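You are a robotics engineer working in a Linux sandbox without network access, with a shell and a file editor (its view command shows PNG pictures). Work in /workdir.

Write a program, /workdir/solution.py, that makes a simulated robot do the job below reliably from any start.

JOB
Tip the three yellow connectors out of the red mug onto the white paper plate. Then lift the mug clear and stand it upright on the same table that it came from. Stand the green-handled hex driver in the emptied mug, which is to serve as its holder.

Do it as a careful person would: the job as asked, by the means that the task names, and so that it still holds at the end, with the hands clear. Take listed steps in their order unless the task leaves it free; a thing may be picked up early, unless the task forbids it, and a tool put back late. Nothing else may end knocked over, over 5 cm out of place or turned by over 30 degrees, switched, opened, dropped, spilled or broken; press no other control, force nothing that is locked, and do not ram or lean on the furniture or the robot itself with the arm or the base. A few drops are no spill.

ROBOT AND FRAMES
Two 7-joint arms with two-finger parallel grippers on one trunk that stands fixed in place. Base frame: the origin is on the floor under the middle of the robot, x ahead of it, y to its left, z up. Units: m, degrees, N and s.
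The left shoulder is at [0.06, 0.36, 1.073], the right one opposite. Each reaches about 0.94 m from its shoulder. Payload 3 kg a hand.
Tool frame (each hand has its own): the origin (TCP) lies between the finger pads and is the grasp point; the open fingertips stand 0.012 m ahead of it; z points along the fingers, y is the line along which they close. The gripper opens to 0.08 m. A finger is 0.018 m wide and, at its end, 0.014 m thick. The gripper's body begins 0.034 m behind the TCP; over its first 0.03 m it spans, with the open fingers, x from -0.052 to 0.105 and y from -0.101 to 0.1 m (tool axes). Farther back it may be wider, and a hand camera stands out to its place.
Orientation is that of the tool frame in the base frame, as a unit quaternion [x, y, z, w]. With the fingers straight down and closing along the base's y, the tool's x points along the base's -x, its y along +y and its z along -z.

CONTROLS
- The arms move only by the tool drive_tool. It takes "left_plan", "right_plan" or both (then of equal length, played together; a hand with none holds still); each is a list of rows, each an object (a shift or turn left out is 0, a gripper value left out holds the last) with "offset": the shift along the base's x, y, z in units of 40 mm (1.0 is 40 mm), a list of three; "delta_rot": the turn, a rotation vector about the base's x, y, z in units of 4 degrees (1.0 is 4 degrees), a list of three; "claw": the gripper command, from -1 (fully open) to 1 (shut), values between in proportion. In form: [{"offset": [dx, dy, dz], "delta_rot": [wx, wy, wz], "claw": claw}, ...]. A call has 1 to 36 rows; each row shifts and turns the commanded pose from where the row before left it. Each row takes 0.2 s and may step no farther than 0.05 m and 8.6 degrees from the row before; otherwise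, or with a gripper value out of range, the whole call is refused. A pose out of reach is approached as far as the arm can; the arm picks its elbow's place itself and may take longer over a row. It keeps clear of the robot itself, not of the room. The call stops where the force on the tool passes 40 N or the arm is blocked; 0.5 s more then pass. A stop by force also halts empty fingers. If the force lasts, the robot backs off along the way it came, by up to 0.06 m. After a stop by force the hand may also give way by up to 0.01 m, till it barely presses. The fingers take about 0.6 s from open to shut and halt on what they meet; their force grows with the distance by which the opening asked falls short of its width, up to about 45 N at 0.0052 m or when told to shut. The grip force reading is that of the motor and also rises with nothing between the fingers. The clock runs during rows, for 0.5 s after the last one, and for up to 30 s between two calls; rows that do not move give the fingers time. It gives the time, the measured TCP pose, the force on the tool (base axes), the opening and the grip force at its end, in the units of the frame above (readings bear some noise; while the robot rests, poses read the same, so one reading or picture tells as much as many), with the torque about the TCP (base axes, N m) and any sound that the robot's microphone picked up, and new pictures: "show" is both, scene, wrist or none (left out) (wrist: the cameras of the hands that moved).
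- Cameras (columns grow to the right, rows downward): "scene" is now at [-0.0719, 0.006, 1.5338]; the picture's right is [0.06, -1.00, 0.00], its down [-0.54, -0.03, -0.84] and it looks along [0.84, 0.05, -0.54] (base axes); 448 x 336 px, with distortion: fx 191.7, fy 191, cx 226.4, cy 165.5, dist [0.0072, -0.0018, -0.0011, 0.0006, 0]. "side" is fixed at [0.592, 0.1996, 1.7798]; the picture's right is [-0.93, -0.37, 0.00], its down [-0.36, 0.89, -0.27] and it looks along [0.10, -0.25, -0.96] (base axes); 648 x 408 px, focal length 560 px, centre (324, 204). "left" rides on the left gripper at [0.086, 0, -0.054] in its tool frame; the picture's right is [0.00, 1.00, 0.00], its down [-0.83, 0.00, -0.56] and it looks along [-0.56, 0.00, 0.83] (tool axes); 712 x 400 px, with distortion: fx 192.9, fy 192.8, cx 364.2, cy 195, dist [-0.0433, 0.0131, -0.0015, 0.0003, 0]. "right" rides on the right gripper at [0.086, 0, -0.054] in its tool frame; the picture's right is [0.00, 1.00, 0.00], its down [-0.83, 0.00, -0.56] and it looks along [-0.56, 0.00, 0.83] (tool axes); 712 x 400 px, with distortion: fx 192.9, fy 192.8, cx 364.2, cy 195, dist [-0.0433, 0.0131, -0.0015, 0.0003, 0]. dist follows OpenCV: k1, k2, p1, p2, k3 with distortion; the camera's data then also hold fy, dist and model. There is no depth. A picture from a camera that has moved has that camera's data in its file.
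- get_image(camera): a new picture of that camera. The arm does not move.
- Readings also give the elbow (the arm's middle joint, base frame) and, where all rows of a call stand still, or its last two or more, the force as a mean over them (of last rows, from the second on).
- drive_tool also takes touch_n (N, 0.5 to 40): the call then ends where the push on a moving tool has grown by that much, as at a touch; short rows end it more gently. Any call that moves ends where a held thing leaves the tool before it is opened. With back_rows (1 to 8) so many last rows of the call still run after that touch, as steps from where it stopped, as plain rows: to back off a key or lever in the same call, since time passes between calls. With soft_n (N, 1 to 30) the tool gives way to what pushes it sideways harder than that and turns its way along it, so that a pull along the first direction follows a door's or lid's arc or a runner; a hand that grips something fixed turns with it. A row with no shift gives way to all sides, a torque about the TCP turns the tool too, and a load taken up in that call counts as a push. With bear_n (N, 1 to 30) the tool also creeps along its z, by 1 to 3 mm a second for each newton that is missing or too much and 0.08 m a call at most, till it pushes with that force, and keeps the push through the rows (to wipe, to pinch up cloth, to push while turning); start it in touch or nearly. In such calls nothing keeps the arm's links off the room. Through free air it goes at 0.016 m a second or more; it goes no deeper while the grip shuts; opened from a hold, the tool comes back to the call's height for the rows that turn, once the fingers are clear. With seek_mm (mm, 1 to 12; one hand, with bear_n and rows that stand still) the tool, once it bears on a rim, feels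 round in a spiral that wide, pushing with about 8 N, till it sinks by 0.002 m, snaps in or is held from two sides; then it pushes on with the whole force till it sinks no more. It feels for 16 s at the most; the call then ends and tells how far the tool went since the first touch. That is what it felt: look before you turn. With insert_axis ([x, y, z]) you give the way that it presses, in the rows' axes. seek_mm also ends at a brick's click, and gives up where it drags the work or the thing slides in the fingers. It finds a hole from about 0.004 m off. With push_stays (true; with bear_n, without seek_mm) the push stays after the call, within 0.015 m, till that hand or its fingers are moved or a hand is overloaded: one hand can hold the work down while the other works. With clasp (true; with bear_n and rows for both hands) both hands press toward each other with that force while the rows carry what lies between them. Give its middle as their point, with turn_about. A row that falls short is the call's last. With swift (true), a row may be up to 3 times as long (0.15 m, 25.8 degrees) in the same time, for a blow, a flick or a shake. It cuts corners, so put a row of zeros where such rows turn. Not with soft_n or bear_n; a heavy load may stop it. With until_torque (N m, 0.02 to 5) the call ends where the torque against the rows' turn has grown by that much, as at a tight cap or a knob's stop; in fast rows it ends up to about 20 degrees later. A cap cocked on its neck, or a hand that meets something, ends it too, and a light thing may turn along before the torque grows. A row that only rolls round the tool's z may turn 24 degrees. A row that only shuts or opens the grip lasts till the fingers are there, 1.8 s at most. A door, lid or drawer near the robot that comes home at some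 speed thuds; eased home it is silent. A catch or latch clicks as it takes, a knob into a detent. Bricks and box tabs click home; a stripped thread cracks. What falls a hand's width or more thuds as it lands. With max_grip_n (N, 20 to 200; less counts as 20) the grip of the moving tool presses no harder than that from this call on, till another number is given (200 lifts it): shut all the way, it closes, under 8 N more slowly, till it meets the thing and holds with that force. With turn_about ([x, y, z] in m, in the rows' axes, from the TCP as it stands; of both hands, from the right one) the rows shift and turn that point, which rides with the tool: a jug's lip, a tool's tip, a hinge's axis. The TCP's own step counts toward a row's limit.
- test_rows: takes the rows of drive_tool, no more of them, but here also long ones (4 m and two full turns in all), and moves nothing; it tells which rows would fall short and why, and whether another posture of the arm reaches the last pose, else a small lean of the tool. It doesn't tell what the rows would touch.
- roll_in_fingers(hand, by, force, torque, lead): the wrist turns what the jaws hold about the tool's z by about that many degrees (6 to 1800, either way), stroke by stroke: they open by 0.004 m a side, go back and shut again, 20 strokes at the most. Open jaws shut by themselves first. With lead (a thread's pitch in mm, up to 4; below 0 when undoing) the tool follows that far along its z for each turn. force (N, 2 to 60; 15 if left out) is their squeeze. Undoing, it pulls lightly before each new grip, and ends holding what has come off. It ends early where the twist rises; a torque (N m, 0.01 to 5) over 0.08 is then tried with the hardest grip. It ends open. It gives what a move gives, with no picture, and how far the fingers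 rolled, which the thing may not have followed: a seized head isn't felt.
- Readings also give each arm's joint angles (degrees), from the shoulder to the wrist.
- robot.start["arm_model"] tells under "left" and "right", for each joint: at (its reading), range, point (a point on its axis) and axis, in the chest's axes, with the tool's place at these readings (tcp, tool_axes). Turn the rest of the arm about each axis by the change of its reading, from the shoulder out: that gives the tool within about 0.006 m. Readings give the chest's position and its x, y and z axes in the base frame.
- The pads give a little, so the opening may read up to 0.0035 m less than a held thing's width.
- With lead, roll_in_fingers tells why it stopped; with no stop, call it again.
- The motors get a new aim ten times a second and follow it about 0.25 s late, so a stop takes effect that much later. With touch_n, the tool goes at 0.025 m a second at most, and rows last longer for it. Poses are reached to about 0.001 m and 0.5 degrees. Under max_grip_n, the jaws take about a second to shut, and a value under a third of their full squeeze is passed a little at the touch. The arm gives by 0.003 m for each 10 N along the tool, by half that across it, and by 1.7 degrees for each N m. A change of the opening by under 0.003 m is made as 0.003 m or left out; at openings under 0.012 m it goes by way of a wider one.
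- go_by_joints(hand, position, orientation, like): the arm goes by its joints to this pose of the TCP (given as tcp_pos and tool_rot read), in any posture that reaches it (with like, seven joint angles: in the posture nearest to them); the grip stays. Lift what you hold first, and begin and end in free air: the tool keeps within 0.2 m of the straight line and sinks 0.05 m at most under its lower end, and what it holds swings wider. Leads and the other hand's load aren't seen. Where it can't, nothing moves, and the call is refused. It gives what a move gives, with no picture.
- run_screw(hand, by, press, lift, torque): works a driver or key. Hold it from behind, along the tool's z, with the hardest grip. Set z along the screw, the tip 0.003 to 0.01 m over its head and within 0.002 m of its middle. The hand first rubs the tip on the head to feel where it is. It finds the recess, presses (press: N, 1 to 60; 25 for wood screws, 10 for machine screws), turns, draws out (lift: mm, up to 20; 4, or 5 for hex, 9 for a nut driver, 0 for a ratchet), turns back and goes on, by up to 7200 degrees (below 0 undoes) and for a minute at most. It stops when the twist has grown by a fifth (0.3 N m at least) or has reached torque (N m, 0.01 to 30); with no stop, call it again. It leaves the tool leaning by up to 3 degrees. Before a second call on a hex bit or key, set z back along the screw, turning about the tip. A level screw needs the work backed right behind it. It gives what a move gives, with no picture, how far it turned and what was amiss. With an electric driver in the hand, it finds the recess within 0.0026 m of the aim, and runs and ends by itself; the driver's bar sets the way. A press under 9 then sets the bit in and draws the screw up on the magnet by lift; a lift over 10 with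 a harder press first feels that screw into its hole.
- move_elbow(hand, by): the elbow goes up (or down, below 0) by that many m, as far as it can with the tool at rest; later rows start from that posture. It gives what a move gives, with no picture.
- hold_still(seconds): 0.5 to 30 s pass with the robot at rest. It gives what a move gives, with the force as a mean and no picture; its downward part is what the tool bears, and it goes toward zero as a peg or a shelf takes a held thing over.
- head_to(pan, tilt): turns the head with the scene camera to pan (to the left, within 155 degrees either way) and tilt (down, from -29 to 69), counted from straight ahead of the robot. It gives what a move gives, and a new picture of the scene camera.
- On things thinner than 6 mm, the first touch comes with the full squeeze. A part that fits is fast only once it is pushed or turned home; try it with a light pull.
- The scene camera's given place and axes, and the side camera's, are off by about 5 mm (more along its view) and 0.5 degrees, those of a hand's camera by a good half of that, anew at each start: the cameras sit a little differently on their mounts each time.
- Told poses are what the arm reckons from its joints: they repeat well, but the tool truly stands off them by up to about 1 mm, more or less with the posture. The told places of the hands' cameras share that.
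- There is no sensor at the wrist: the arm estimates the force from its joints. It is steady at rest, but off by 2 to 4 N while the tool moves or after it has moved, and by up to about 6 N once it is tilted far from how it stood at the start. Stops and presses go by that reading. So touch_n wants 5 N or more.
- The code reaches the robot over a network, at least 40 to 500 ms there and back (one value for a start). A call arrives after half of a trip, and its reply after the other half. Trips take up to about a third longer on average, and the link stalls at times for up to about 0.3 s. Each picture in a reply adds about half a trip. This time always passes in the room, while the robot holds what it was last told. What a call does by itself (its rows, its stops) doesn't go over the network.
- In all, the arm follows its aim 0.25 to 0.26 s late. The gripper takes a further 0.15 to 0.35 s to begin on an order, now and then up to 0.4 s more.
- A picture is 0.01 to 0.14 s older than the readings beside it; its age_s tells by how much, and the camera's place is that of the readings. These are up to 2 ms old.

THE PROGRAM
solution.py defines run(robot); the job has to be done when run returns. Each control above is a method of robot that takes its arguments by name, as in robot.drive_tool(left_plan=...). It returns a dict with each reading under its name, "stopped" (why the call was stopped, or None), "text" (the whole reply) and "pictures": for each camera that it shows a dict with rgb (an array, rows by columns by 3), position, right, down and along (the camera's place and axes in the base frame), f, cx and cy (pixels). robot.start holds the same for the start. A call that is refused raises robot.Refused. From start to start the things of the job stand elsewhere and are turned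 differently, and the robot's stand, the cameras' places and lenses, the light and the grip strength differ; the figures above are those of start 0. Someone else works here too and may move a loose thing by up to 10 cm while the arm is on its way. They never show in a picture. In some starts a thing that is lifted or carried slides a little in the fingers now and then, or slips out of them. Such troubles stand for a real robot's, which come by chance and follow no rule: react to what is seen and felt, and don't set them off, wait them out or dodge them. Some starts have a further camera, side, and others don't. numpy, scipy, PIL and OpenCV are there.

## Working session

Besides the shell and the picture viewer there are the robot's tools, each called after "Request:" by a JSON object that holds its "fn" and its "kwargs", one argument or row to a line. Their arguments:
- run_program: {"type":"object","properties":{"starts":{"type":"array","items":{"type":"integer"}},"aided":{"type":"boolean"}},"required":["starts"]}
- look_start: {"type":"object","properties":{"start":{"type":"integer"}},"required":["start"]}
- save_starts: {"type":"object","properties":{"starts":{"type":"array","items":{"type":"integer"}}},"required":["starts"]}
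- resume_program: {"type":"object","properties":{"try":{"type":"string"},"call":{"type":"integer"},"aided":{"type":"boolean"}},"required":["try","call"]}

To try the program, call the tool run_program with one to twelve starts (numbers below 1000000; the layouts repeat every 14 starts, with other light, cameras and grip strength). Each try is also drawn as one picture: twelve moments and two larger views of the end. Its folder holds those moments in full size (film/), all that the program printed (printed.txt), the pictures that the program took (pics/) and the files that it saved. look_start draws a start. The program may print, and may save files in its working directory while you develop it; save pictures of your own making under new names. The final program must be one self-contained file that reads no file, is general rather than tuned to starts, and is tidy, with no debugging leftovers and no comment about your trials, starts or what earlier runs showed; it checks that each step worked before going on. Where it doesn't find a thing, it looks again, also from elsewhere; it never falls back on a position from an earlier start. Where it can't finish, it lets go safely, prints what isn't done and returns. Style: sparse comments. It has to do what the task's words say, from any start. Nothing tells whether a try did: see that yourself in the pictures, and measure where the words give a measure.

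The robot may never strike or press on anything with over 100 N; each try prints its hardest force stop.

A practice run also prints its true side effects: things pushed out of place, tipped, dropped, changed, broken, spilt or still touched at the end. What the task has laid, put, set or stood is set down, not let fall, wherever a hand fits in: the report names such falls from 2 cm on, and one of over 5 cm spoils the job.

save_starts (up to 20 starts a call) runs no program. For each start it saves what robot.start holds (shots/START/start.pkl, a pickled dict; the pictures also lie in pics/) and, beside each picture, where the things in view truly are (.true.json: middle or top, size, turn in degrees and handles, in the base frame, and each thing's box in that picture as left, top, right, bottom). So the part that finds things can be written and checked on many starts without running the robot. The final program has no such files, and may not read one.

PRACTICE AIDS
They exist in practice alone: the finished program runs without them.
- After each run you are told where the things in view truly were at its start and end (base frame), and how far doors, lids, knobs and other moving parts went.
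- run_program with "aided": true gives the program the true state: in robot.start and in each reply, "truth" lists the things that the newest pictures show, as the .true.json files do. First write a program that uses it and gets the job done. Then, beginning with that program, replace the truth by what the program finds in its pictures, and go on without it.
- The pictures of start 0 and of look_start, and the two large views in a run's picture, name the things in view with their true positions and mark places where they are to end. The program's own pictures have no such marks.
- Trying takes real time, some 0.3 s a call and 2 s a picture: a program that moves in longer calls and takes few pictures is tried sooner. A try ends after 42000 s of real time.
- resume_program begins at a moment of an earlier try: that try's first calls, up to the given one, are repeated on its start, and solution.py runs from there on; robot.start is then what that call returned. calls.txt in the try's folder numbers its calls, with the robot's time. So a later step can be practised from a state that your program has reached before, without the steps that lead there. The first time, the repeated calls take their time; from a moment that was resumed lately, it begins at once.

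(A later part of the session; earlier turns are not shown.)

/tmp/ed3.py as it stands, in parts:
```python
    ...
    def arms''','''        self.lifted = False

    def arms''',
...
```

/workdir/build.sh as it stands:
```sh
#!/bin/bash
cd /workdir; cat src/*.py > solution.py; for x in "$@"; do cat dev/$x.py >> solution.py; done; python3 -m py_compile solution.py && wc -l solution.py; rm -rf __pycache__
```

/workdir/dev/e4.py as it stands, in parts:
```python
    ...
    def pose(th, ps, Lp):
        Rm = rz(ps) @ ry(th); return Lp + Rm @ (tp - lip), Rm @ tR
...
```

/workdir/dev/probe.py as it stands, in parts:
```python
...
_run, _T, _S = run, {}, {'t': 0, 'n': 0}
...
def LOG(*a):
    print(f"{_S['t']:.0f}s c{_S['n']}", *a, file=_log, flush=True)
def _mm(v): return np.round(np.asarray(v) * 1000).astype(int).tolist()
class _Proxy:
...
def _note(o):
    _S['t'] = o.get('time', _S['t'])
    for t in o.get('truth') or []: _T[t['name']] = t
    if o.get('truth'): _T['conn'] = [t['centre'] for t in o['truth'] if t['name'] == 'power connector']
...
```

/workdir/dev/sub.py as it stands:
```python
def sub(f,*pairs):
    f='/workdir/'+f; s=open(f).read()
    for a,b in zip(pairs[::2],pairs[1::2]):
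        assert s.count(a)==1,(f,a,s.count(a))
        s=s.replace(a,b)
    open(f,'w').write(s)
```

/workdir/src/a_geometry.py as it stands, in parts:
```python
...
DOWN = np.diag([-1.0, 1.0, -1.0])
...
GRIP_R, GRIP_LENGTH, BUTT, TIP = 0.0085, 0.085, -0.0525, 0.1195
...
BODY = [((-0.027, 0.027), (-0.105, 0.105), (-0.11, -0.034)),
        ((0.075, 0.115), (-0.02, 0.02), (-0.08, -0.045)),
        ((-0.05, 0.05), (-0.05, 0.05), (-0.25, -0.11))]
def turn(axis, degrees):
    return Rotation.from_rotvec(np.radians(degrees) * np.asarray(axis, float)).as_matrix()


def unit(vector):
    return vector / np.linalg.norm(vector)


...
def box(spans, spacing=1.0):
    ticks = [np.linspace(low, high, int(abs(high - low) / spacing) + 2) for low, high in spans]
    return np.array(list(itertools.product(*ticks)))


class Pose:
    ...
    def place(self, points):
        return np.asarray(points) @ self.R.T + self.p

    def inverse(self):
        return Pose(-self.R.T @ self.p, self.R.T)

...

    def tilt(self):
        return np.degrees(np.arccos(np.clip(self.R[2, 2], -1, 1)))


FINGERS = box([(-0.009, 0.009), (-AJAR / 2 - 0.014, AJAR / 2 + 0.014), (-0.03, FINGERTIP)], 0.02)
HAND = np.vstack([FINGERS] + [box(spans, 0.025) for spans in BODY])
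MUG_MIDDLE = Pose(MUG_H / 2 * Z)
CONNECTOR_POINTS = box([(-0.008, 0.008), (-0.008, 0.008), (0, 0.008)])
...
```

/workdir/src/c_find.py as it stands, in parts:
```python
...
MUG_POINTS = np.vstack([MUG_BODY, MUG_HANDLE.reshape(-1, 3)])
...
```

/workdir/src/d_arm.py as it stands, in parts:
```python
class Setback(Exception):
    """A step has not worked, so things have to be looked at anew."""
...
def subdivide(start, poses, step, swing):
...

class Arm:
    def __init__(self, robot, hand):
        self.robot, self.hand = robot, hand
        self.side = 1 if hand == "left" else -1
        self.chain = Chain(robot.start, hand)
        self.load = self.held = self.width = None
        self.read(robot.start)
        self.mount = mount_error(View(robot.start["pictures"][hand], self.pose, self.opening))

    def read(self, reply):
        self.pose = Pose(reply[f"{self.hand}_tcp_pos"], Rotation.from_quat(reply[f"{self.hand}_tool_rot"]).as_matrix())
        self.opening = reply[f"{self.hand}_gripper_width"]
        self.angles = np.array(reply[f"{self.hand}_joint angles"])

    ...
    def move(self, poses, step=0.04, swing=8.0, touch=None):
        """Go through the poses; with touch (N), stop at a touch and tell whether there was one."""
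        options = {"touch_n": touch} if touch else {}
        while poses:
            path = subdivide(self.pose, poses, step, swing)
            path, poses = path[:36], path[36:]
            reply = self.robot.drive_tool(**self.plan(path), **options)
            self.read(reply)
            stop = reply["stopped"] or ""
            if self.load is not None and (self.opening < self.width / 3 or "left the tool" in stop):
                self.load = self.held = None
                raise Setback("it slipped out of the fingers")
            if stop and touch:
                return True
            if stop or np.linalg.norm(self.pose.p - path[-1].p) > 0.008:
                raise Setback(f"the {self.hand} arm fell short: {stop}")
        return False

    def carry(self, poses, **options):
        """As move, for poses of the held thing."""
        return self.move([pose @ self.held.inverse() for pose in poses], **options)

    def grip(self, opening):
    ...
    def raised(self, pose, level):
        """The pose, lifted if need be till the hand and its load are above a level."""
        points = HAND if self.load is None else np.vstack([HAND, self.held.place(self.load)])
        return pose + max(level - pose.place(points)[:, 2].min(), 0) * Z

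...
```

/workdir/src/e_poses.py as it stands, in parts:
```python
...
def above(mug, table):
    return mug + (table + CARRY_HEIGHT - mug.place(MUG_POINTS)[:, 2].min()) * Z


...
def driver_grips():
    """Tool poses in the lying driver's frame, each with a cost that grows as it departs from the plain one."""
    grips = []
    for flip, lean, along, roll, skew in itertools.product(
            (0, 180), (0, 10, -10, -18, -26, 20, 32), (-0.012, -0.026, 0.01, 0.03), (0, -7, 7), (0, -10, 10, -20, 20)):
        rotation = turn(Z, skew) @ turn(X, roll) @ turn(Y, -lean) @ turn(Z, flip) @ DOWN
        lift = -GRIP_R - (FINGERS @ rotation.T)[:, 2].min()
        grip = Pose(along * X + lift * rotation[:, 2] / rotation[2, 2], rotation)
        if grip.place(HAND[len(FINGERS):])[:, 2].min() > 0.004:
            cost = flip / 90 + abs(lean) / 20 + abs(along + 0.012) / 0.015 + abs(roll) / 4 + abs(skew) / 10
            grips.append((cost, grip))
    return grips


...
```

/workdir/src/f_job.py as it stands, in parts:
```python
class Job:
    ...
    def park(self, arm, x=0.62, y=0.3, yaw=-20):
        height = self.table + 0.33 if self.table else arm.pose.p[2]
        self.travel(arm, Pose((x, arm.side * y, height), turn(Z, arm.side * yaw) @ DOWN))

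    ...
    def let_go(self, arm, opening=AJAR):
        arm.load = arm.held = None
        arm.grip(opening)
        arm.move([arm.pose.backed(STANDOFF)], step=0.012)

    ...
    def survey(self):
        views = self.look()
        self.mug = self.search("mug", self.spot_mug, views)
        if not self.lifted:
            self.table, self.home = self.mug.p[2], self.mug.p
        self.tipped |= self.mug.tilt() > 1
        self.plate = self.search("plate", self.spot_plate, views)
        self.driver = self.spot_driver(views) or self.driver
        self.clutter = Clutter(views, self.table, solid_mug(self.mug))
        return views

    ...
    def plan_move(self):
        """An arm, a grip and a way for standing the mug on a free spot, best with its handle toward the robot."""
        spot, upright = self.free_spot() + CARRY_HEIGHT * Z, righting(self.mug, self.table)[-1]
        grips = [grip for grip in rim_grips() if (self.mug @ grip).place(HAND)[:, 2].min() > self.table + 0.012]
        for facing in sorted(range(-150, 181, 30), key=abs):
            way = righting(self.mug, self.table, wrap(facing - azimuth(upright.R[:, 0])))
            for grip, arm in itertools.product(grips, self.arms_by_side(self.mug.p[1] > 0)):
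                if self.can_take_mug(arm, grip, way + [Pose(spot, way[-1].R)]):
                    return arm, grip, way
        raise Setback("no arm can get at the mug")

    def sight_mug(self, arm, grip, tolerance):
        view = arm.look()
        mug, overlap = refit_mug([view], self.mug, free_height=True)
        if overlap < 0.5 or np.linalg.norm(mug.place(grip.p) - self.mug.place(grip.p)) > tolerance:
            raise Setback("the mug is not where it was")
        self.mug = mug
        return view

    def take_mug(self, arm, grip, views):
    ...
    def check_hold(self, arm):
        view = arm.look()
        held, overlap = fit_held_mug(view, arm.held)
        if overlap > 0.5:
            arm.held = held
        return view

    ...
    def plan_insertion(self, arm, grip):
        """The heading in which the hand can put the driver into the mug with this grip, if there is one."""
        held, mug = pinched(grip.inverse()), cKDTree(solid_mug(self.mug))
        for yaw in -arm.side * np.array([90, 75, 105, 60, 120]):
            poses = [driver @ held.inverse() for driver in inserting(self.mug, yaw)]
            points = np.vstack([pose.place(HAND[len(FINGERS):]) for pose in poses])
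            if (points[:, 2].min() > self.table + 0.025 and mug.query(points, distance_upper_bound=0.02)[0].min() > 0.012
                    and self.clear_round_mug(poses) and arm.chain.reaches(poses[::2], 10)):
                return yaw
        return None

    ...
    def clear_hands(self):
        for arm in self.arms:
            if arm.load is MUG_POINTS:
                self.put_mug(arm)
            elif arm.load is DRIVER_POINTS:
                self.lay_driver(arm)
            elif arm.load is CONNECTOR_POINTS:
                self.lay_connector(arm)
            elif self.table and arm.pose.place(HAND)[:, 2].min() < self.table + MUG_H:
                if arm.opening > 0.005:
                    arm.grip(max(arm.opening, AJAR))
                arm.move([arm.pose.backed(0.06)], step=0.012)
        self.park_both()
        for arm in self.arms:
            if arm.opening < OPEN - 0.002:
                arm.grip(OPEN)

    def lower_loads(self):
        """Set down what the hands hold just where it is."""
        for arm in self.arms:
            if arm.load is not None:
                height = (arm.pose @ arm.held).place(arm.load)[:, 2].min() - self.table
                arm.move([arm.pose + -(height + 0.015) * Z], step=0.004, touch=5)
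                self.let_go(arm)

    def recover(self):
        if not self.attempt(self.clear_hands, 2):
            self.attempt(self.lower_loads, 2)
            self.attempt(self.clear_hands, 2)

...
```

```bash
cd /workdir; sed -n '/c92 GRIP/,$p' runs/022_start137/log.txt | cut -c1-190 | head -70
```

```text
107s c92 GRIP -0.074 0.06 45: force 22.0 w 0.014 tilt 23 fit 14 tcp [-75, 0, 56] force 22.3 w 0.014 tilt 26 fit 25 tcp [-77, -2, 60]
109s c94 fit_held_mug ov 0.91 tcp in mug [-77, -2, 60] [626, 19, 778] yaw -1 tilt 25 | err [-2, 0, -1] true yaw -180.0 tilt 26 
111s c96 fit_held_mug ov 0.90 tcp in mug [-79, -4, 60] [629, 18, 755] yaw -1 tilt 23 | err [3, 2, 0] true yaw -178.0 tilt 30 
113s c98 fit_held_mug ov 0.93 tcp in mug [-72, -3, 54] [611, 18, 757] yaw 1 tilt 31 | err [-2, 2, 1] true yaw -176.0 tilt 31 
116s c100 fit_held_mug ov 0.92 tcp in mug [-70, -4, 53] [642, 18, 769] yaw 0 tilt 12 | err [-3, 1, 0] true yaw -177.0 tilt 11 
117s c102 fit_held_mug ov 0.87 tcp in mug [-70, -4, 56] [628, 18, 756] yaw 1 tilt 24 | err [-3, 1, 0] true yaw -176.0 tilt 24 
119s c103   STOP stopped in row 5 (right hand): the force on the tool passed its limit at 49 N (the readings are from
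119s c103 put_mug SETBACK the right arm fell short: stopped in row 5 (right hand): the force on the tool passed its limit at 49 N (the readings are from after the stop); the commanded pose i
119s c103 GRIP -0.074 0.06 45 failed the right arm fell short: stopped in row 5 (right hand): the force on the tool passed its limit at 49 N (the readings are from after the stop); the comma
119s c104 fit_held_mug ov 0.87 tcp in mug [-72, -4, 57] [632, 18, 762] yaw 0 tilt 16 | err [1, 1, 0] true yaw -177.0 tilt 20 
119s c104 spot_driver None 
119s c104 free_spot [0, 0, -5] 
121s c105   STOP stopped in row 3 (right hand): the force on the tool passed its limit at 44 N (the readings are from
121s c105 put_mug SETBACK the right arm fell short: stopped in row 3 (right hand): the force on the tool passed its limit at 44 N (the readings are from after the stop); the commanded pose i
121s c105 clear_hands SETBACK the right arm fell short: stopped in row 3 (right hand): the force on the tool passed its limit at 44 N (the readings are from after the stop); the commanded po
121s c106 fit_held_mug ov 0.87 tcp in mug [-71, -4, 57] [630, 18, 762] yaw 0 tilt 16 | err [0, 1, 0] true yaw -177.0 tilt 19 
121s c106 spot_driver None 
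121s c106 free_spot [0, 0, -5] 
122s c107   STOP stopped in row 4 (right hand): the force on the tool passed its limit at 47 N (the readings are from
122s c107 put_mug SETBACK the right arm fell short: stopped in row 4 (right hand): the force on the tool passed its limit at 47 N (the readings are from after the stop); the commanded pose i
122s c107 clear_hands SETBACK the right arm fell short: stopped in row 4 (right hand): the force on the tool passed its limit at 47 N (the readings are from after the stop); the commanded po
123s c108   STOP stopped in row 2 (right hand): the force on the tool changed by as much as was asked; the commanded 
126s c110   STOP stopped in row 4 (right hand): the force on the tool passed its limit at 56 N (the readings are from
126s c110 let_go SETBACK the right arm fell short: stopped in row 4 (right hand): the force on the tool passed its limit at 56 N (the readings are from after the stop); the commanded pose is
128s c112   STOP stopped in row 4 (right hand): the force on the tool passed its limit at 48 N (the readings are from
128s c112 clear_hands SETBACK the right arm fell short: stopped in row 4 (right hand): the force on the tool passed its limit at 48 N (the readings are from after the stop); the commanded po
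130s c114   STOP stopped in row 4 (right hand): the force on the tool passed its limit at 46 N (the readings are from
130s c114 clear_hands SETBACK the right arm fell short: stopped in row 4 (right hand): the force on the tool passed its limit at 46 N (the readings are from after the stop); the commanded po
130s c116 refit_mug ov 0.46 [738, 33, 740] yaw -7 tilt 0 | err [12, -9, -8] true yaw 108.0 tilt 89 
130s c116 search_mug ov 0.45 [738, 32, 736] yaw -10 tilt 0 | err [12, -9, -12] true yaw 108.0 tilt 89 
130s c116 search_fallen_mug ov 0.70 [668, 23, 775] yaw 108 tilt 90 | err [12, -24, -23] true yaw 108.0 tilt 89 (1.9)
130s c116 spot_mug [668, 23, 775] yaw 108 tilt 90 | err [12, -24, -23] true yaw 108.0 tilt 89 (2.6)
130s c116 find_plate [729, -310, 736] err [2, -9] score 0.68 
130s c116 spot_driver [837, 310, 745] yaw -100 tilt -0 | err [0, -3, -3] true yaw -100.0 tilt 0 
135s c118   STOP stopped in row 2 (right hand): the force on the tool passed its limit at 40 N (the readings are from
135s c118 take_mug SETBACK the right arm fell short: stopped in row 2 (right hand): the force on the tool passed its limit at 40 N (the readings are from after the stop); the commanded pose 
135s c118 GRIP -0.058 0.076 35 failed the right arm fell short: stopped in row 2 (right hand): the force on the tool passed its limit at 40 N (the readings are from after the stop); the comm
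137s c120   STOP stopped in row 5 (right hand): the force on the tool passed its limit at 57 N (the readings are from
137s c120 clear_hands SETBACK the right arm fell short: stopped in row 5 (right hand): the force on the tool passed its limit at 57 N (the readings are from after the stop); the commanded po
139s c122   STOP stopped in row 4 (right hand): the force on the tool passed its limit at 51 N (the readings are from
139s c122 clear_hands SETBACK the right arm fell short: stopped in row 4 (right hand): the force on the tool passed its limit at 51 N (the readings are from after the stop); the commanded po
141s c124   STOP stopped in row 4 (right hand): the force on the tool passed its limit at 48 N (the readings are from
141s c124 clear_hands SETBACK the right arm fell short: stopped in row 4 (right hand): the force on the tool passed its limit at 48 N (the readings are from after the stop); the commanded po
143s c126   STOP stopped in row 4 (right hand): the force on the tool passed its limit at 64 N (the readings are from
143s c126 clear_hands SETBACK the right arm fell short: stopped in row 4 (right hand): the force on the tool passed its limit at 64 N (the readings are from after the stop); the commanded po
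143s c128 refit_mug ov 0.80 [669, 22, 775] yaw 108 tilt 90 | err [13, -26, -23] true yaw 108.0 tilt 89 
143s c128 search_mug ov 0.53 [735, 27, 736] yaw -11 tilt 0 | err [10, -14, -12] true yaw 108.0 tilt 89 
143s c128 search_fallen_mug ov 0.78 [757, 45, 775] yaw 102 tilt 90 | err [7, -26, -26] true yaw 108.0 tilt 89 (2.0)
143s c128 spot_mug [757, 45, 775] yaw 102 tilt 90 | err [7, -26, -26] true yaw 108.0 tilt 89 (2.6)
143s c128 find_plate [729, -308, 736] err [2, -7] score 0.68 
143s c128 spot_driver [838, 311, 745] yaw -99 tilt -0 | err [2, -2, -3] true yaw -100.0 tilt 0 
152s c130 take_mug SETBACK the right arm fell short: 
152s c130 GRIP -0.066 0.073 20 failed the right arm fell short: 
158s c132 clear_hands done 
158s c134 refit_mug ov 0.77 [755, 50, 775] yaw 102 tilt 90 | err [6, -22, -22] true yaw 108.0 tilt 89 
158s c134 search_mug ov 0.53 [728, 38, 736] yaw -6 tilt 0 | err [2, -4, -12] true yaw 108.0 tilt 89 
158s c134 search_fallen_mug ov 0.77 [755, 46, 775] yaw -80 tilt 90 | err [-1, 11, -29] true yaw 108.0 tilt 89 (1.6)
158s c134 spot_mug [755, 46, 775] yaw -80 tilt 90 | err [-1, 11, -29] true yaw 108.0 tilt 89 (2.1)
158s c134 find_plate [727, -302, 736] err [0, -1] score 0.66 
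158s c134 spot_driver [838, 311, 745] yaw -100 tilt -0 | err [1, -2, -3] true yaw -100.0 tilt 0 
168s c136 take_mug SETBACK the right arm fell short: 
168s c136 GRIP -0.065 0.071 35 failed the right arm fell short: 
170s c138 clear_hands SETBACK the right arm fell short: 
171s c140 clear_hands SETBACK the right arm fell short: 
173s c142 clear_hands SETBACK the right arm fell short: 
175s c144 clear_hands SETBACK the right arm fell short: 
175s c146 refit_mug ov 0.63 [761, 50, 775] yaw -76 tilt 90 | err [4, 10, -29] true yaw 108.0 tilt 89 
175s c146 search_mug ov 0.59 [749, 39, 736] yaw -3 tilt 0 | err [23, -4, -12] true yaw 108.0 tilt 89 
175s c146 search_fallen_mug ov 0.75 [760, 52, 775] yaw 105 tilt 90 | err [12, -22, -25] true yaw 108.0 tilt 89 (2.5)
175s c146 spot_mug [760, 52, 775] yaw 105 tilt 90 | err [12, -22, -25] true yaw 108.0 tilt 89 (3.4)
```

View /workdir/runs/022_start137/film.png

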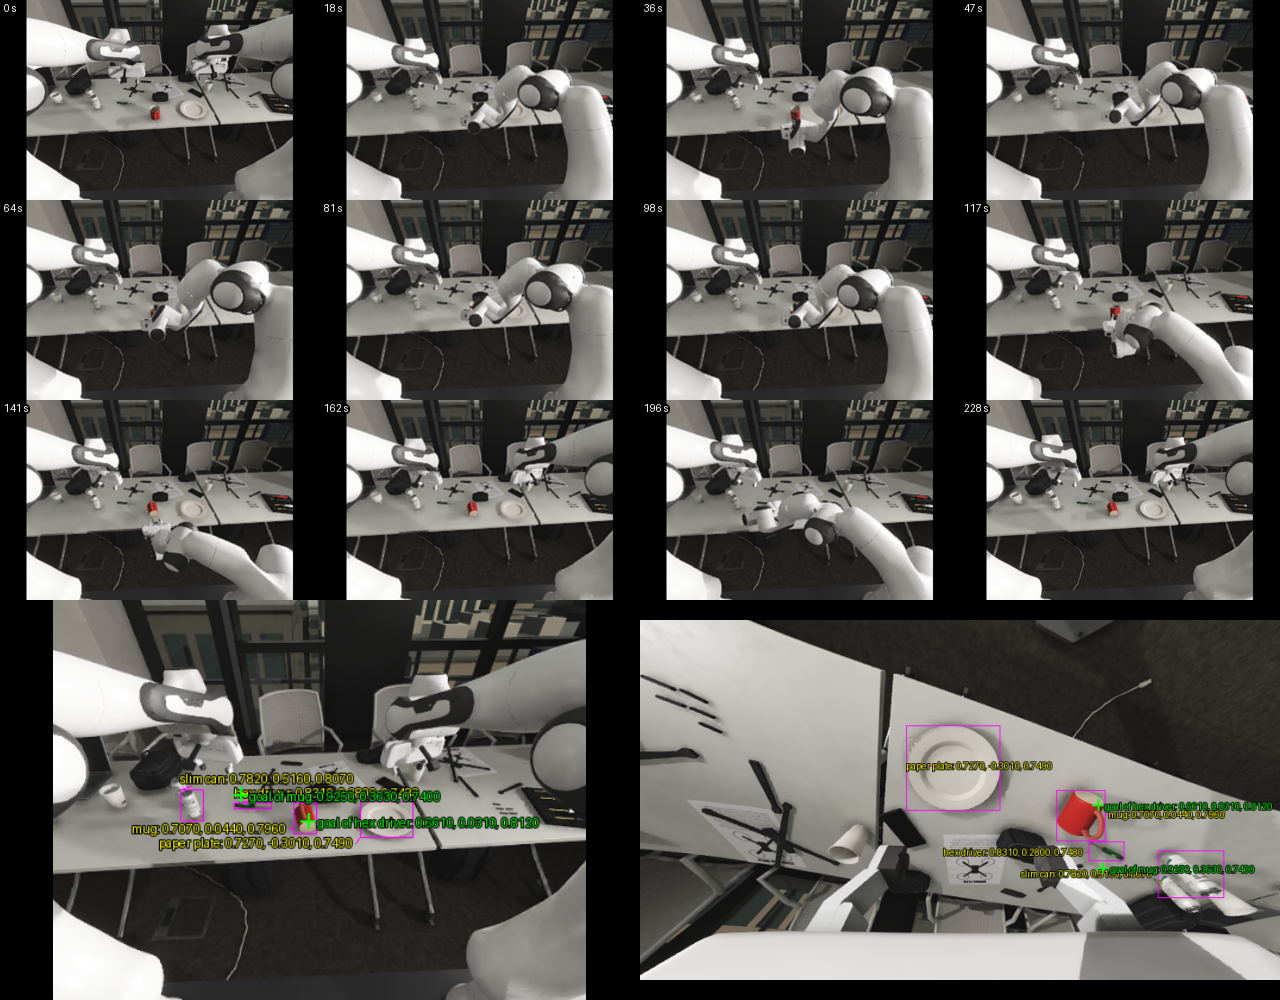

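```bash
cd /workdir && cp -r src dev/src_v2 && python3 - <<'E'
import sys; sys.path.insert(0,'dev')
from sub import sub
sub('src/a_geometry.py',
'''HAND = np.vstack([FINGERS] + [box(spans, 0.025) for spans in BODY])
''','''HOUSING = np.vstack([box(spans, 0.025) for spans in BODY])
HAND = np.vstack([FINGERS, HOUSING])
''',
'''    def tilt(self):
        return np.degrees(np.arccos(np.clip(self.R[2, 2], -1, 1)))
''','''    def tilt(self):
        return np.degrees(np.arccos(np.clip(self.R[2, 2], -1, 1)))

    def lowest(self, points):
        return self.place(points)[:, 2].min()
''')
sub('src/d_arm.py',
'''class Arm:
''','''def dipped(tool):
    """The tool pose, turned down if need be, so that the wrist stays higher than the fingers."""
    lacking = 98 - tool.tilt()
    return Pose(tool.p, turn(unit(np.cross(Z, tool.R[:, 2])), lacking) @ tool.R) if lacking > 0 else tool


class Arm:
''',
'''        self.load = self.held = self.width = None
''','''        self.load = self.held = self.width = None
        self.floor, self.wary = 0.0, False
''',
'''        options = {"touch_n": touch} if touch else {}
''','''        if min(pose.lowest(HOUSING) for pose in poses) < min(self.floor, self.pose.lowest(HOUSING) - 0.001):
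            raise Setback(f"the {self.hand} hand would meet the table")
        options = {"touch_n": touch or 20} if touch or self.wary else {}
''',
'subdivide(self.pose, poses, step, swing)\n            path, poses','subdivide(self.pose, poses, step, min(swing, 3) if self.wary else swing)\n            path, poses',
'''> 0.008:
                raise Setback(f"the {self.hand} arm fell short''','''> 0.008:
                self.wary = True
                raise Setback(f"the {self.hand} arm fell short''',
'''        return self.move([pose @ self.held.inverse() for pose in poses], **options)
''','''        tools = [pose @ self.held.inverse() for pose in poses]
        return self.move([dipped(tool) for tool in tools] if self.load is MUG_POINTS else tools, **options)
''',
'max(level - pose.place(points)[:, 2].min(), 0)','max(level - pose.lowest(points), 0)')
sub('src/e_poses.py','mug.place(MUG_POINTS)[:, 2].min()','mug.lowest(MUG_POINTS)',
'-GRIP_R - (FINGERS @ rotation.T)[:, 2].min()','-GRIP_R - (FINGERS @ rotation[2]).min()',
'grip.place(HAND[len(FINGERS):])[:, 2].min()','grip.lowest(HOUSING)')
sub('src/f_job.py','(self.mug @ grip).place(HAND)[:, 2].min()','(self.mug @ grip).lowest(HAND)',
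'pose.place(HAND[len(FINGERS):])','pose.place(HOUSING)',
'arm.pose.place(HAND)[:, 2].min()','arm.pose.lowest(HAND)',
'''                height = (arm.pose @ arm.held).place(arm.load)[:, 2].min() - self.table
                arm.move([arm.pose + -(height + 0.015) * Z], step=0.004, touch=5)
''','''                lowest = min((arm.pose @ arm.held).lowest(arm.load) - 0.0, np.inf)
                way_down = min(lowest + 0.05, arm.pose.lowest(HOUSING) - 0.002) - self.table
                arm.move([arm.pose + -way_down * Z], step=0.004, touch=5)
'''.replace('min((arm.pose @ arm.held).lowest(arm.load) - 0.0, np.inf)','(arm.pose @ arm.held).lowest(arm.load)'),
'''            self.table, self.home = self.mug.p[2], self.mug.p
''','''            self.table, self.home = self.mug.p[2], self.mug.p
        for arm in self.arms:
            arm.floor = self.table
''')
E
cat > dev/grips.py <<'E'

def run(robot):
    _note(robot.start); robot = _Proxy(robot)
    job = Job(robot); arm = job.arms[1]
    views = job.survey(); job.park(job.arms[0])
    for x, z, slope in CANDS:
        grip = Pose((x, 0, z), turn(Y, slope - 90) @ DOWN @ turn(Z, 180))
        try:
            before = list(_T['mug']['centre'])
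            job.take_mug(arm, grip, views)
            down = job.mug @ grip
            arm.move([arm.pose + 0.025 * Z], step=0.008)
            r = robot.hold_still(seconds=1.5); job.check_hold(arm)
            LOG(f"GRIP {x} {z} {slope}: true tcp {(down.p[0] - before[0] - 0.019) * 1000:.1f} {(down.p[2] - 0.74) * 1000:.1f} force {r['right_grip_force']} w {arm.opening} tilt {_T['mug']['tilt']} fit {(arm.pose @ arm.held).tilt():.0f} tcp {_mm(arm.held.inverse().p)}")
            arm.move([down + 0.01 * Z], step=0.005); arm.move([down + -0.01 * Z], step=0.002, touch=6)
            job.let_go(arm); job.sight_mug(arm, grip, 0.05)
        except Setback as e:
            LOG('GRIP', x, z, slope, 'failed', e); job.recover(); views = job.survey()
            if job.mug.tilt() > 1: return
CANDS = [(-0.060, 0.076, 35), (-0.058, 0.076, 35), (-0.062, 0.076, 35), (-0.060, 0.079, 35), (-0.060, 0.073, 35), (-0.060, 0.076, 25), (-0.057, 0.076, 25), (-0.063, 0.079, 35), (-0.058, 0.079, 25), (-0.060, 0.076, 35), (-0.057, 0.073, 30), (-0.060, 0.082, 35)]
E
./build.sh probe grips
```

```text
1323 solution.py
```

Request:
{"fn": "run_program", "kwargs": {
  "starts": [137,126,103,121],
  "aided": true
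}}

```text
start 137: the program crashed; ended at 226 s after 177 calls; force stops 0; side effects: tea mug tipped; connector on the floor; connector on the floor; connector on the floor; paper plate was pushed out of place; tea mug was dropped, not set down; picture: runs/023_start137/film.png
truly, at the start (base frame, m): mug middle [0.642, 0.02, 0.787], turned 180.0 degrees; paper plate middle [0.727, -0.301, 0.749], turned -72.0 degrees; power connector middle [0.646, 0.012, 0.751], turned 0.0 degrees; power connector middle [0.674, 0.012, 0.751], turned 0.0 degrees; power connector middle [0.66, 0.035, 0.751], turned 0.0 degrees; second window-side table top top [0.925, 0.363, 0.74], turned -88.0 degrees; hex driver middle [0.831, 0.28, 0.748], turned -100.0 degrees
truly, at the end (base frame, m): mug middle [0.219, -0.816, 0.031], turned 36.0 degrees; paper plate middle [0.865, -0.513, 0.75], turned -43.0 degrees; power connector middle [0.463, -0.214, 0.004], turned -62.0 degrees; power connector middle [0.157, -0.175, 0.004], turned 151.0 degrees; power connector middle [0.529, -0.256, 0.004], turned 116.0 degrees; second window-side table top top [0.925, 0.363, 0.74], turned -88.0 degrees; hex driver middle [0.831, 0.28, 0.748], turned -100.0 degrees; slim can middle [0.782, 0.516, 0.807], turned 55.0 degrees; slim can middle [0.876, 0.591, 0.807], turned 13.0 degrees
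Traceback (most recent call last):
  File "solution.py", line 1318, in run
    arm.move([down + 0.01 * Z], step=0.005); arm.move([down + -0.01 * Z], step=0.002, touch=6)
    ~~~~~~~~^^^^^^^^^^^^^^^^^^^^^^^^^^^^^^^
  File "solution.py", line 603, in move
    raise Setback("it slipped out of the fingers")
<run_path>.Setback: it slipped out of the fingers

During handling of the above exception, another exception occurred:

Traceback (most recent call last):
  File "solution.py", line 1321, in run
    LOG('GRIP', x, z, slope, 'failed', e); job.recover(); views = job.survey()
                                                                  ~~~~~~~~~~^^
  File "solution.py", line 806, in survey
    self.mug = self.search("mug", self.spot_mug, views)
               ~~~~~~~~~~~^^^^^^^^^^^^^^^^^^^^^^^^^^^^^
  File "solution.py", line 772, in search
    raise Setback(f"the {name} is not to be seen")
<run_path>.Setback: the mug is not to be seen

start 126: the program crashed; ended at 149 s after 100 calls; force stops 1, the hardest at 44 N; side effects: connector on the floor; connector on the floor; connector on the floor; tea mug broken; tea mug was dropped, not set down; picture: runs/023_start126/film.png
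truly, at the start (base frame, m): mug middle [0.692, 0.07, 0.787], turned 180.0 degrees; paper plate middle [0.712, -0.14, 0.749], turned -76.0 degrees; power connector middle [0.696, 0.062, 0.751], turned 0.0 degrees; power connector middle [0.724, 0.062, 0.751], turned 0.0 degrees; power connector middle [0.71, 0.085, 0.751], turned 0.0 degrees; second window-side table top top [0.975, 0.413, 0.74], turned -88.0 degrees; hex driver middle [0.811, 0.21, 0.748], turned -59.0 degrees
truly, at the end (base frame, m): mug middle [97.648, 3.812, -59.967], turned -20.0 degrees; paper plate middle [0.712, -0.14, 0.749], turned -76.0 degrees; power connector middle [0.573, -0.092, 0.004], turned -73.0 degrees; power connector middle [0.539, -0.046, 0.004], turned 172.0 degrees; power connector middle [0.541, -0.117, 0.008], turned -81.0 degrees; second window-side table top top [0.975, 0.413, 0.74], turned -88.0 degrees; hex driver middle [0.811, 0.21, 0.748], turned -59.0 degrees; slim can middle [0.832, 0.566, 0.807], turned 55.0 degrees; slim can middle [0.926, 0.641, 0.807], turned 13.0 degrees
Traceback (most recent call last):
  File "solution.py", line 1318, in run
    arm.move([down + 0.01 * Z], step=0.005); arm.move([down + -0.01 * Z], step=0.002, touch=6)
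    ~~~~~~~~^^^^^^^^^^^^^^^^^^^^^^^^^^^^^^^
  File "solution.py", line 603, in move
    raise Setback("it slipped out of the fingers")
<run_path>.Setback: it slipped out of the fingers

During handling of the above exception, another exception occurred:

Traceback (most recent call last):
  File "solution.py", line 1321, in run
    LOG('GRIP', x, z, slope, 'failed', e); job.recover(); views = job.survey()
                                                                  ~~~~~~~~~~^^
  File "solution.py", line 806, in survey
    self.mug = self.search("mug", self.spot_mug, views)
               ~~~~~~~~~~~^^^^^^^^^^^^^^^^^^^^^^^^^^^^^
  File "solution.py", line 772, in search
    raise Setback(f"the {name} is not to be seen")
<run_path>.Setback: the mug is not to be seen

start 103: the program crashed; ended at 136 s after 103 calls; force stops 1, the hardest at 44 N; side effects: tea mug tipped; connector on the floor; tea mug was dropped, not set down; picture: runs/023_start103/film.png
truly, at the start (base frame, m): mug middle [0.642, -0.03, 0.787], turned 180.0 degrees; paper plate middle [0.669, -0.229, 0.749], turned 95.0 degrees; power connector middle [0.646, -0.038, 0.751], turned 0.0 degrees; power connector middle [0.674, -0.038, 0.751], turned 0.0 degrees; power connector middle [0.66, -0.015, 0.751], turned 0.0 degrees; second window-side table top top [0.925, 0.313, 0.74], turned -88.0 degrees; hex driver middle [0.621, 0.374, 0.748], turned -4.0 degrees; slim can middle [0.782, 0.466, 0.807], turned 55.0 degrees
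truly, at the end (base frame, m): mug middle [0.442, -0.331, 0.031], turned 176.0 degrees; paper plate middle [0.669, -0.229, 0.749], turned 95.0 degrees; power connector middle [0.418, 0.134, 0.004], turned 80.0 degrees; power connector middle [0.2, -0.021, 0.05], turned -17.0 degrees; power connector middle [0.166, -0.05, 0.054], turned 8.0 degrees; second window-side table top top [0.925, 0.313, 0.74], turned -88.0 degrees; hex driver middle [0.621, 0.374, 0.748], turned -4.0 degrees; slim can middle [0.782, 0.466, 0.807], turned 55.0 degrees; slim can middle [0.876, 0.541, 0.807], turned 13.0 degrees
Traceback (most recent call last):
  File "solution.py", line 1318, in run
    arm.move([down + 0.01 * Z], step=0.005); arm.move([down + -0.01 * Z], step=0.002, touch=6)
    ~~~~~~~~^^^^^^^^^^^^^^^^^^^^^^^^^^^^^^^
  File "solution.py", line 603, in move
    raise Setback("it slipped out of the fingers")
<run_path>.Setback: it slipped out of the fingers

During handling of the above exception, another exception occurred:

Traceback (most recent call last):
  File "solution.py", line 1321, in run
    LOG('GRIP', x, z, slope, 'failed', e); job.recover(); views = job.survey()
                                                                  ~~~~~~~~~~^^
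  File "solution.py", line 806, in survey
    self.mug = self.search("mug", self.spot_mug, views)
               ~~~~~~~~~~~^^^^^^^^^^^^^^^^^^^^^^^^^^^^^
  File "solution.py", line 772, in search
    raise Setback(f"the {name} is not to be seen")
<run_path>.Setback: the mug is not to be seen

start 121: the program ran to its end; ended at 356 s after 238 calls; force stops 0; side effects: none; picture: runs/023_start121/film.png
truly, at the start (base frame, m): mug middle [0.642, 0.07, 0.787], turned 180.0 degrees; paper plate middle [0.662, -0.206, 0.749], turned 4.0 degrees; power connector middle [0.646, 0.062, 0.751], turned 0.0 degrees; second window-side table top top [0.925, 0.413, 0.74], turned -88.0 degrees; hex driver middle [0.79, 0.397, 0.748], turned 42.0 degrees
truly, at the end (base frame, m): mug middle [0.668, 0.069, 0.787], turned -179.0 degrees; paper plate middle [0.662, -0.206, 0.749], turned 4.0 degrees; power connector middle [0.694, 0.065, 0.751], turned -11.0 degrees; power connector middle [0.711, 0.065, 0.751], turned -11.0 degrees; power connector middle [0.705, 0.082, 0.751], turned 10.0 degrees; second window-side table top top [0.925, 0.413, 0.74], turned -88.0 degrees; hex driver middle [0.79, 0.397, 0.748], turned 42.0 degrees; tool pouch middle [0.887, 0.023, 0.791], turned 90.0 degrees; slim can middle [0.782, 0.566, 0.807], turned 55.0 degrees
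```

```bash
cd /workdir && grep -h GRIP runs/023_*/log.txt | cut -d' ' -f4- | sort | cut -c1-140
```

```text
-0.057 0.073 30: true tcp -59.6 74.1 force 24.7 w 0.0139 tilt 1 fit 2 tcp [-59, -1, 74]
-0.057 0.076 25 failed the fingers missed the mug
-0.057 0.076 25: true tcp -59.1 76.4 force 25.0 w 0.0139 tilt 25 fit 19 tcp [-62, -1, 74]
-0.058 0.076 35 failed the fingers missed the mug
-0.058 0.076 35: true tcp -60.4 77.2 force 21.2 w 0.014 tilt 2 fit 2 tcp [-58, 1, 75]
-0.058 0.076 35: true tcp -60.8 77.7 force 24.4 w 0.0139 tilt 17 fit 14 tcp [-62, -2, 75]
-0.058 0.076 35: true tcp -60.9 77.2 force 22.0 w 0.014 tilt 3 fit 2 tcp [-60, -2, 76]
-0.058 0.079 25: true tcp -60.6 79.6 force 25.0 w 0.0139 tilt 26 fit 15 tcp [-62, -2, 78]
-0.06 0.073 35: true tcp -62.1 74.6 force 24.8 w 0.0139 tilt 0 fit 3 tcp [-60, -2, 75]
-0.06 0.073 35: true tcp -62.5 73.9 force 21.8 w 0.014 tilt 7 fit 5 tcp [-61, -2, 75]
-0.06 0.076 25: true tcp -61.9 75.2 force 21.6 w 0.014 tilt 1 fit 3 tcp [-61, -2, 77]
-0.06 0.076 25: true tcp -62.2 76.0 force 24.6 w 0.0139 tilt 27 fit 15 tcp [-64, -2, 75]
-0.06 0.076 35: true tcp -61.6 75.7 force 20.7 w 0.014 tilt 0 fit 2 tcp [-61, -1, 77]
-0.06 0.076 35: true tcp -62.1 77.5 force 24.6 w 0.0139 tilt 0 fit 2 tcp [-61, -2, 77]
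-0.06 0.076 35: true tcp -62.4 77.0 force 20.8 w 0.0139 tilt 9 fit 6 tcp [-61, 1, 76]
-0.06 0.076 35: true tcp -62.6 77.6 force 25.1 w 0.0139 tilt 20 fit 17 tcp [-62, -1, 74]
-0.06 0.076 35: true tcp -62.8 76.9 force 21.7 w 0.014 tilt 2 fit 2 tcp [-61, -2, 77]
-0.06 0.079 35 failed it slipped out of the fingers
-0.06 0.079 35 failed it slipped out of the fingers
-0.06 0.079 35: true tcp -61.2 80.2 force 20.9 w 0.014 tilt 43 fit 23 tcp [-59, -1, 71]
-0.06 0.079 35: true tcp -62.3 80.6 force 25.0 w 0.0139 tilt 25 fit 21 tcp [-63, -2, 75]
-0.06 0.079 35: true tcp -62.4 80.2 force 21.0 w 0.014 tilt 47 fit 22 tcp [-59, -1, 71]
-0.06 0.079 35: true tcp -62.7 80.3 force 21.7 w 0.014 tilt 26 fit 22 tcp [-63, -2, 75]
-0.06 0.082 35: true tcp -62.9 83.6 force 24.8 w 0.0139 tilt 23 fit 18 tcp [-63, 2, 81]
-0.062 0.076 35: true tcp -63.8 77.5 force 25.1 w 0.0139 tilt 23 fit 19 tcp [-62, -1, 73]
-0.062 0.076 35: true tcp -64.3 76.3 force 20.9 w 0.0138 tilt 25 fit 22 tcp [-63, -1, 73]
-0.062 0.076 35: true tcp -64.5 76.6 force 21.9 w 0.014 tilt 17 fit 14 tcp [-63, -2, 76]
-0.062 0.076 35: true tcp -64.8 77.2 force 20.8 w 0.0139 tilt 35 fit 26 tcp [-61, 1, 71]
-0.063 0.079 35 failed it slipped out of the fingers
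-0.063 0.079 35: true tcp -65.5 80.5 force 25.1 w 0.0139 tilt 25 fit 20 tcp [-63, -1, 76]
-0.063 0.079 35: true tcp -66.2 79.5 force 22.2 w 0.014 tilt 46 fit 25 tcp [-61, -3, 73]
```

```bash
cd /workdir && python3 - <<'E'
import sys,re; sys.path.insert(0,'dev')
s=open('dev/grips.py').read()
s=s.replace("            arm.move([arm.pose + 0.025 * Z], step=0.008)\n","")
s=re.sub(r'CANDS = .*',"CANDS = [(-0.060, 0.073, 35), (-0.058, 0.071, 35), (-0.058, 0.073, 30), (-0.060, 0.070, 35), (-0.056, 0.069, 35), (-0.058, 0.073, 40), (-0.059, 0.072, 35), (-0.058, 0.071, 25), (-0.056, 0.071, 35), (-0.058, 0.068, 35), (-0.058, 0.073, 35), (-0.061, 0.072, 35)]",s)
s=s.replace("    job = Job(robot);","    _g = Arm.grip\n    def grip_(a, o):\n        _g(a, o)\n        if o == 0 and a.opening > 0.018: LOG('GRIP wide', a.opening)\n    Arm.grip = grip_\n    job = Job(robot);")
open('dev/grips.py','w').write(s)
E
./build.sh probe grips
```

```text
1327 solution.py
```

Request:
{"fn": "run_program", "kwargs": {
  "starts": [137,126,103,121],
  "aided": true
}}

```text
start 137: the program ran to its end; ended at 251 s after 226 calls; force stops 0; side effects: none; picture: runs/024_start137/film.png
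truly, at the start (base frame, m): mug middle [0.642, 0.02, 0.787], turned 180.0 degrees; paper plate middle [0.727, -0.301, 0.749], turned -72.0 degrees; power connector middle [0.646, 0.012, 0.751], turned 0.0 degrees; power connector middle [0.674, 0.012, 0.751], turned 0.0 degrees; power connector middle [0.66, 0.035, 0.751], turned 0.0 degrees; second window-side table top top [0.925, 0.363, 0.74], turned -88.0 degrees; hex driver middle [0.831, 0.28, 0.748], turned -100.0 degrees
truly, at the end (base frame, m): mug middle [0.65, 0.025, 0.787], turned -180.0 degrees; paper plate middle [0.727, -0.301, 0.749], turned -72.0 degrees; power connector middle [0.66, 0.017, 0.751], turned 1.0 degrees; power connector middle [0.691, 0.018, 0.751], turned 0.0 degrees; power connector middle [0.675, 0.04, 0.751], turned 2.0 degrees; second window-side table top top [0.925, 0.363, 0.74], turned -88.0 degrees; hex driver middle [0.831, 0.28, 0.748], turned -100.0 degrees; tool pouch middle [0.887, -0.027, 0.791], turned 90.0 degrees; slim can middle [0.782, 0.516, 0.807], turned 55.0 degrees

start 126: the program ran to its end; ended at 271 s after 226 calls; force stops 0; side effects: none; picture: runs/024_start126/film.png
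truly, at the start (base frame, m): mug middle [0.692, 0.07, 0.787], turned 180.0 degrees; paper plate middle [0.712, -0.14, 0.749], turned -76.0 degrees; power connector middle [0.696, 0.062, 0.751], turned 0.0 degrees; power connector middle [0.724, 0.062, 0.751], turned 0.0 degrees; power connector middle [0.71, 0.085, 0.751], turned 0.0 degrees; second window-side table top top [0.975, 0.413, 0.74], turned -88.0 degrees; hex driver middle [0.811, 0.21, 0.748], turned -59.0 degrees
truly, at the end (base frame, m): mug middle [0.694, 0.066, 0.787], turned -180.0 degrees; paper plate middle [0.712, -0.14, 0.749], turned -76.0 degrees; power connector middle [0.699, 0.058, 0.751], turned 0.0 degrees; power connector middle [0.729, 0.058, 0.751], turned 0.0 degrees; power connector middle [0.713, 0.081, 0.751], turned 0.0 degrees; second window-side table top top [0.975, 0.413, 0.74], turned -88.0 degrees; hex driver middle [0.811, 0.21, 0.748], turned -59.0 degrees; tool pouch middle [0.937, 0.023, 0.791], turned 90.0 degrees; slim can middle [0.832, 0.566, 0.807], turned 55.0 degrees

start 103: the program ran to its end; ended at 252 s after 227 calls; force stops 0; side effects: none; picture: runs/024_start103/film.png
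truly, at the start (base frame, m): mug middle [0.642, -0.03, 0.787], turned 180.0 degrees; paper plate middle [0.669, -0.229, 0.749], turned 95.0 degrees; power connector middle [0.646, -0.038, 0.751], turned 0.0 degrees; power connector middle [0.674, -0.038, 0.751], turned 0.0 degrees; power connector middle [0.66, -0.015, 0.751], turned 0.0 degrees; second window-side table top top [0.925, 0.313, 0.74], turned -88.0 degrees; hex driver middle [0.621, 0.374, 0.748], turned -4.0 degrees; slim can middle [0.782, 0.466, 0.807], turned 55.0 degrees
truly, at the end (base frame, m): mug middle [0.636, -0.035, 0.787], turned -175.0 degrees; paper plate middle [0.669, -0.229, 0.749], turned 95.0 degrees; power connector middle [0.645, -0.04, 0.751], turned 4.0 degrees; power connector middle [0.673, -0.038, 0.751], turned 5.0 degrees; power connector middle [0.656, -0.016, 0.751], turned 4.0 degrees; second window-side table top top [0.925, 0.313, 0.74], turned -88.0 degrees; hex driver middle [0.621, 0.374, 0.748], turned -4.0 degrees; slim can middle [0.782, 0.466, 0.807], turned 55.0 degrees; tool pouch middle [0.887, -0.077, 0.791], turned 90.0 degrees; slim can middle [0.876, 0.541, 0.807], turned 13.0 degrees

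start 121: the program ran to its end; ended at 321 s after 226 calls; force stops 0; side effects: none; picture: runs/024_start121/film.png
truly, at the start (base frame, m): mug middle [0.642, 0.07, 0.787], turned 180.0 degrees; paper plate middle [0.662, -0.206, 0.749], turned 4.0 degrees; power connector middle [0.646, 0.062, 0.751], turned 0.0 degrees; second window-side table top top [0.925, 0.413, 0.74], turned -88.0 degrees; hex driver middle [0.79, 0.397, 0.748], turned 42.0 degrees
truly, at the end (base frame, m): mug middle [0.645, 0.072, 0.787], turned -179.0 degrees; paper plate middle [0.662, -0.206, 0.749], turned 4.0 degrees; power connector middle [0.65, 0.064, 0.751], turned 2.0 degrees; power connector middle [0.679, 0.065, 0.751], turned 3.0 degrees; second window-side table top top [0.925, 0.413, 0.74], turned -88.0 degrees; hex driver middle [0.79, 0.397, 0.748], turned 42.0 degrees; tool pouch middle [0.887, 0.023, 0.791], turned 90.0 degrees; slim can middle [0.782, 0.566, 0.807], turned 55.0 degrees
```

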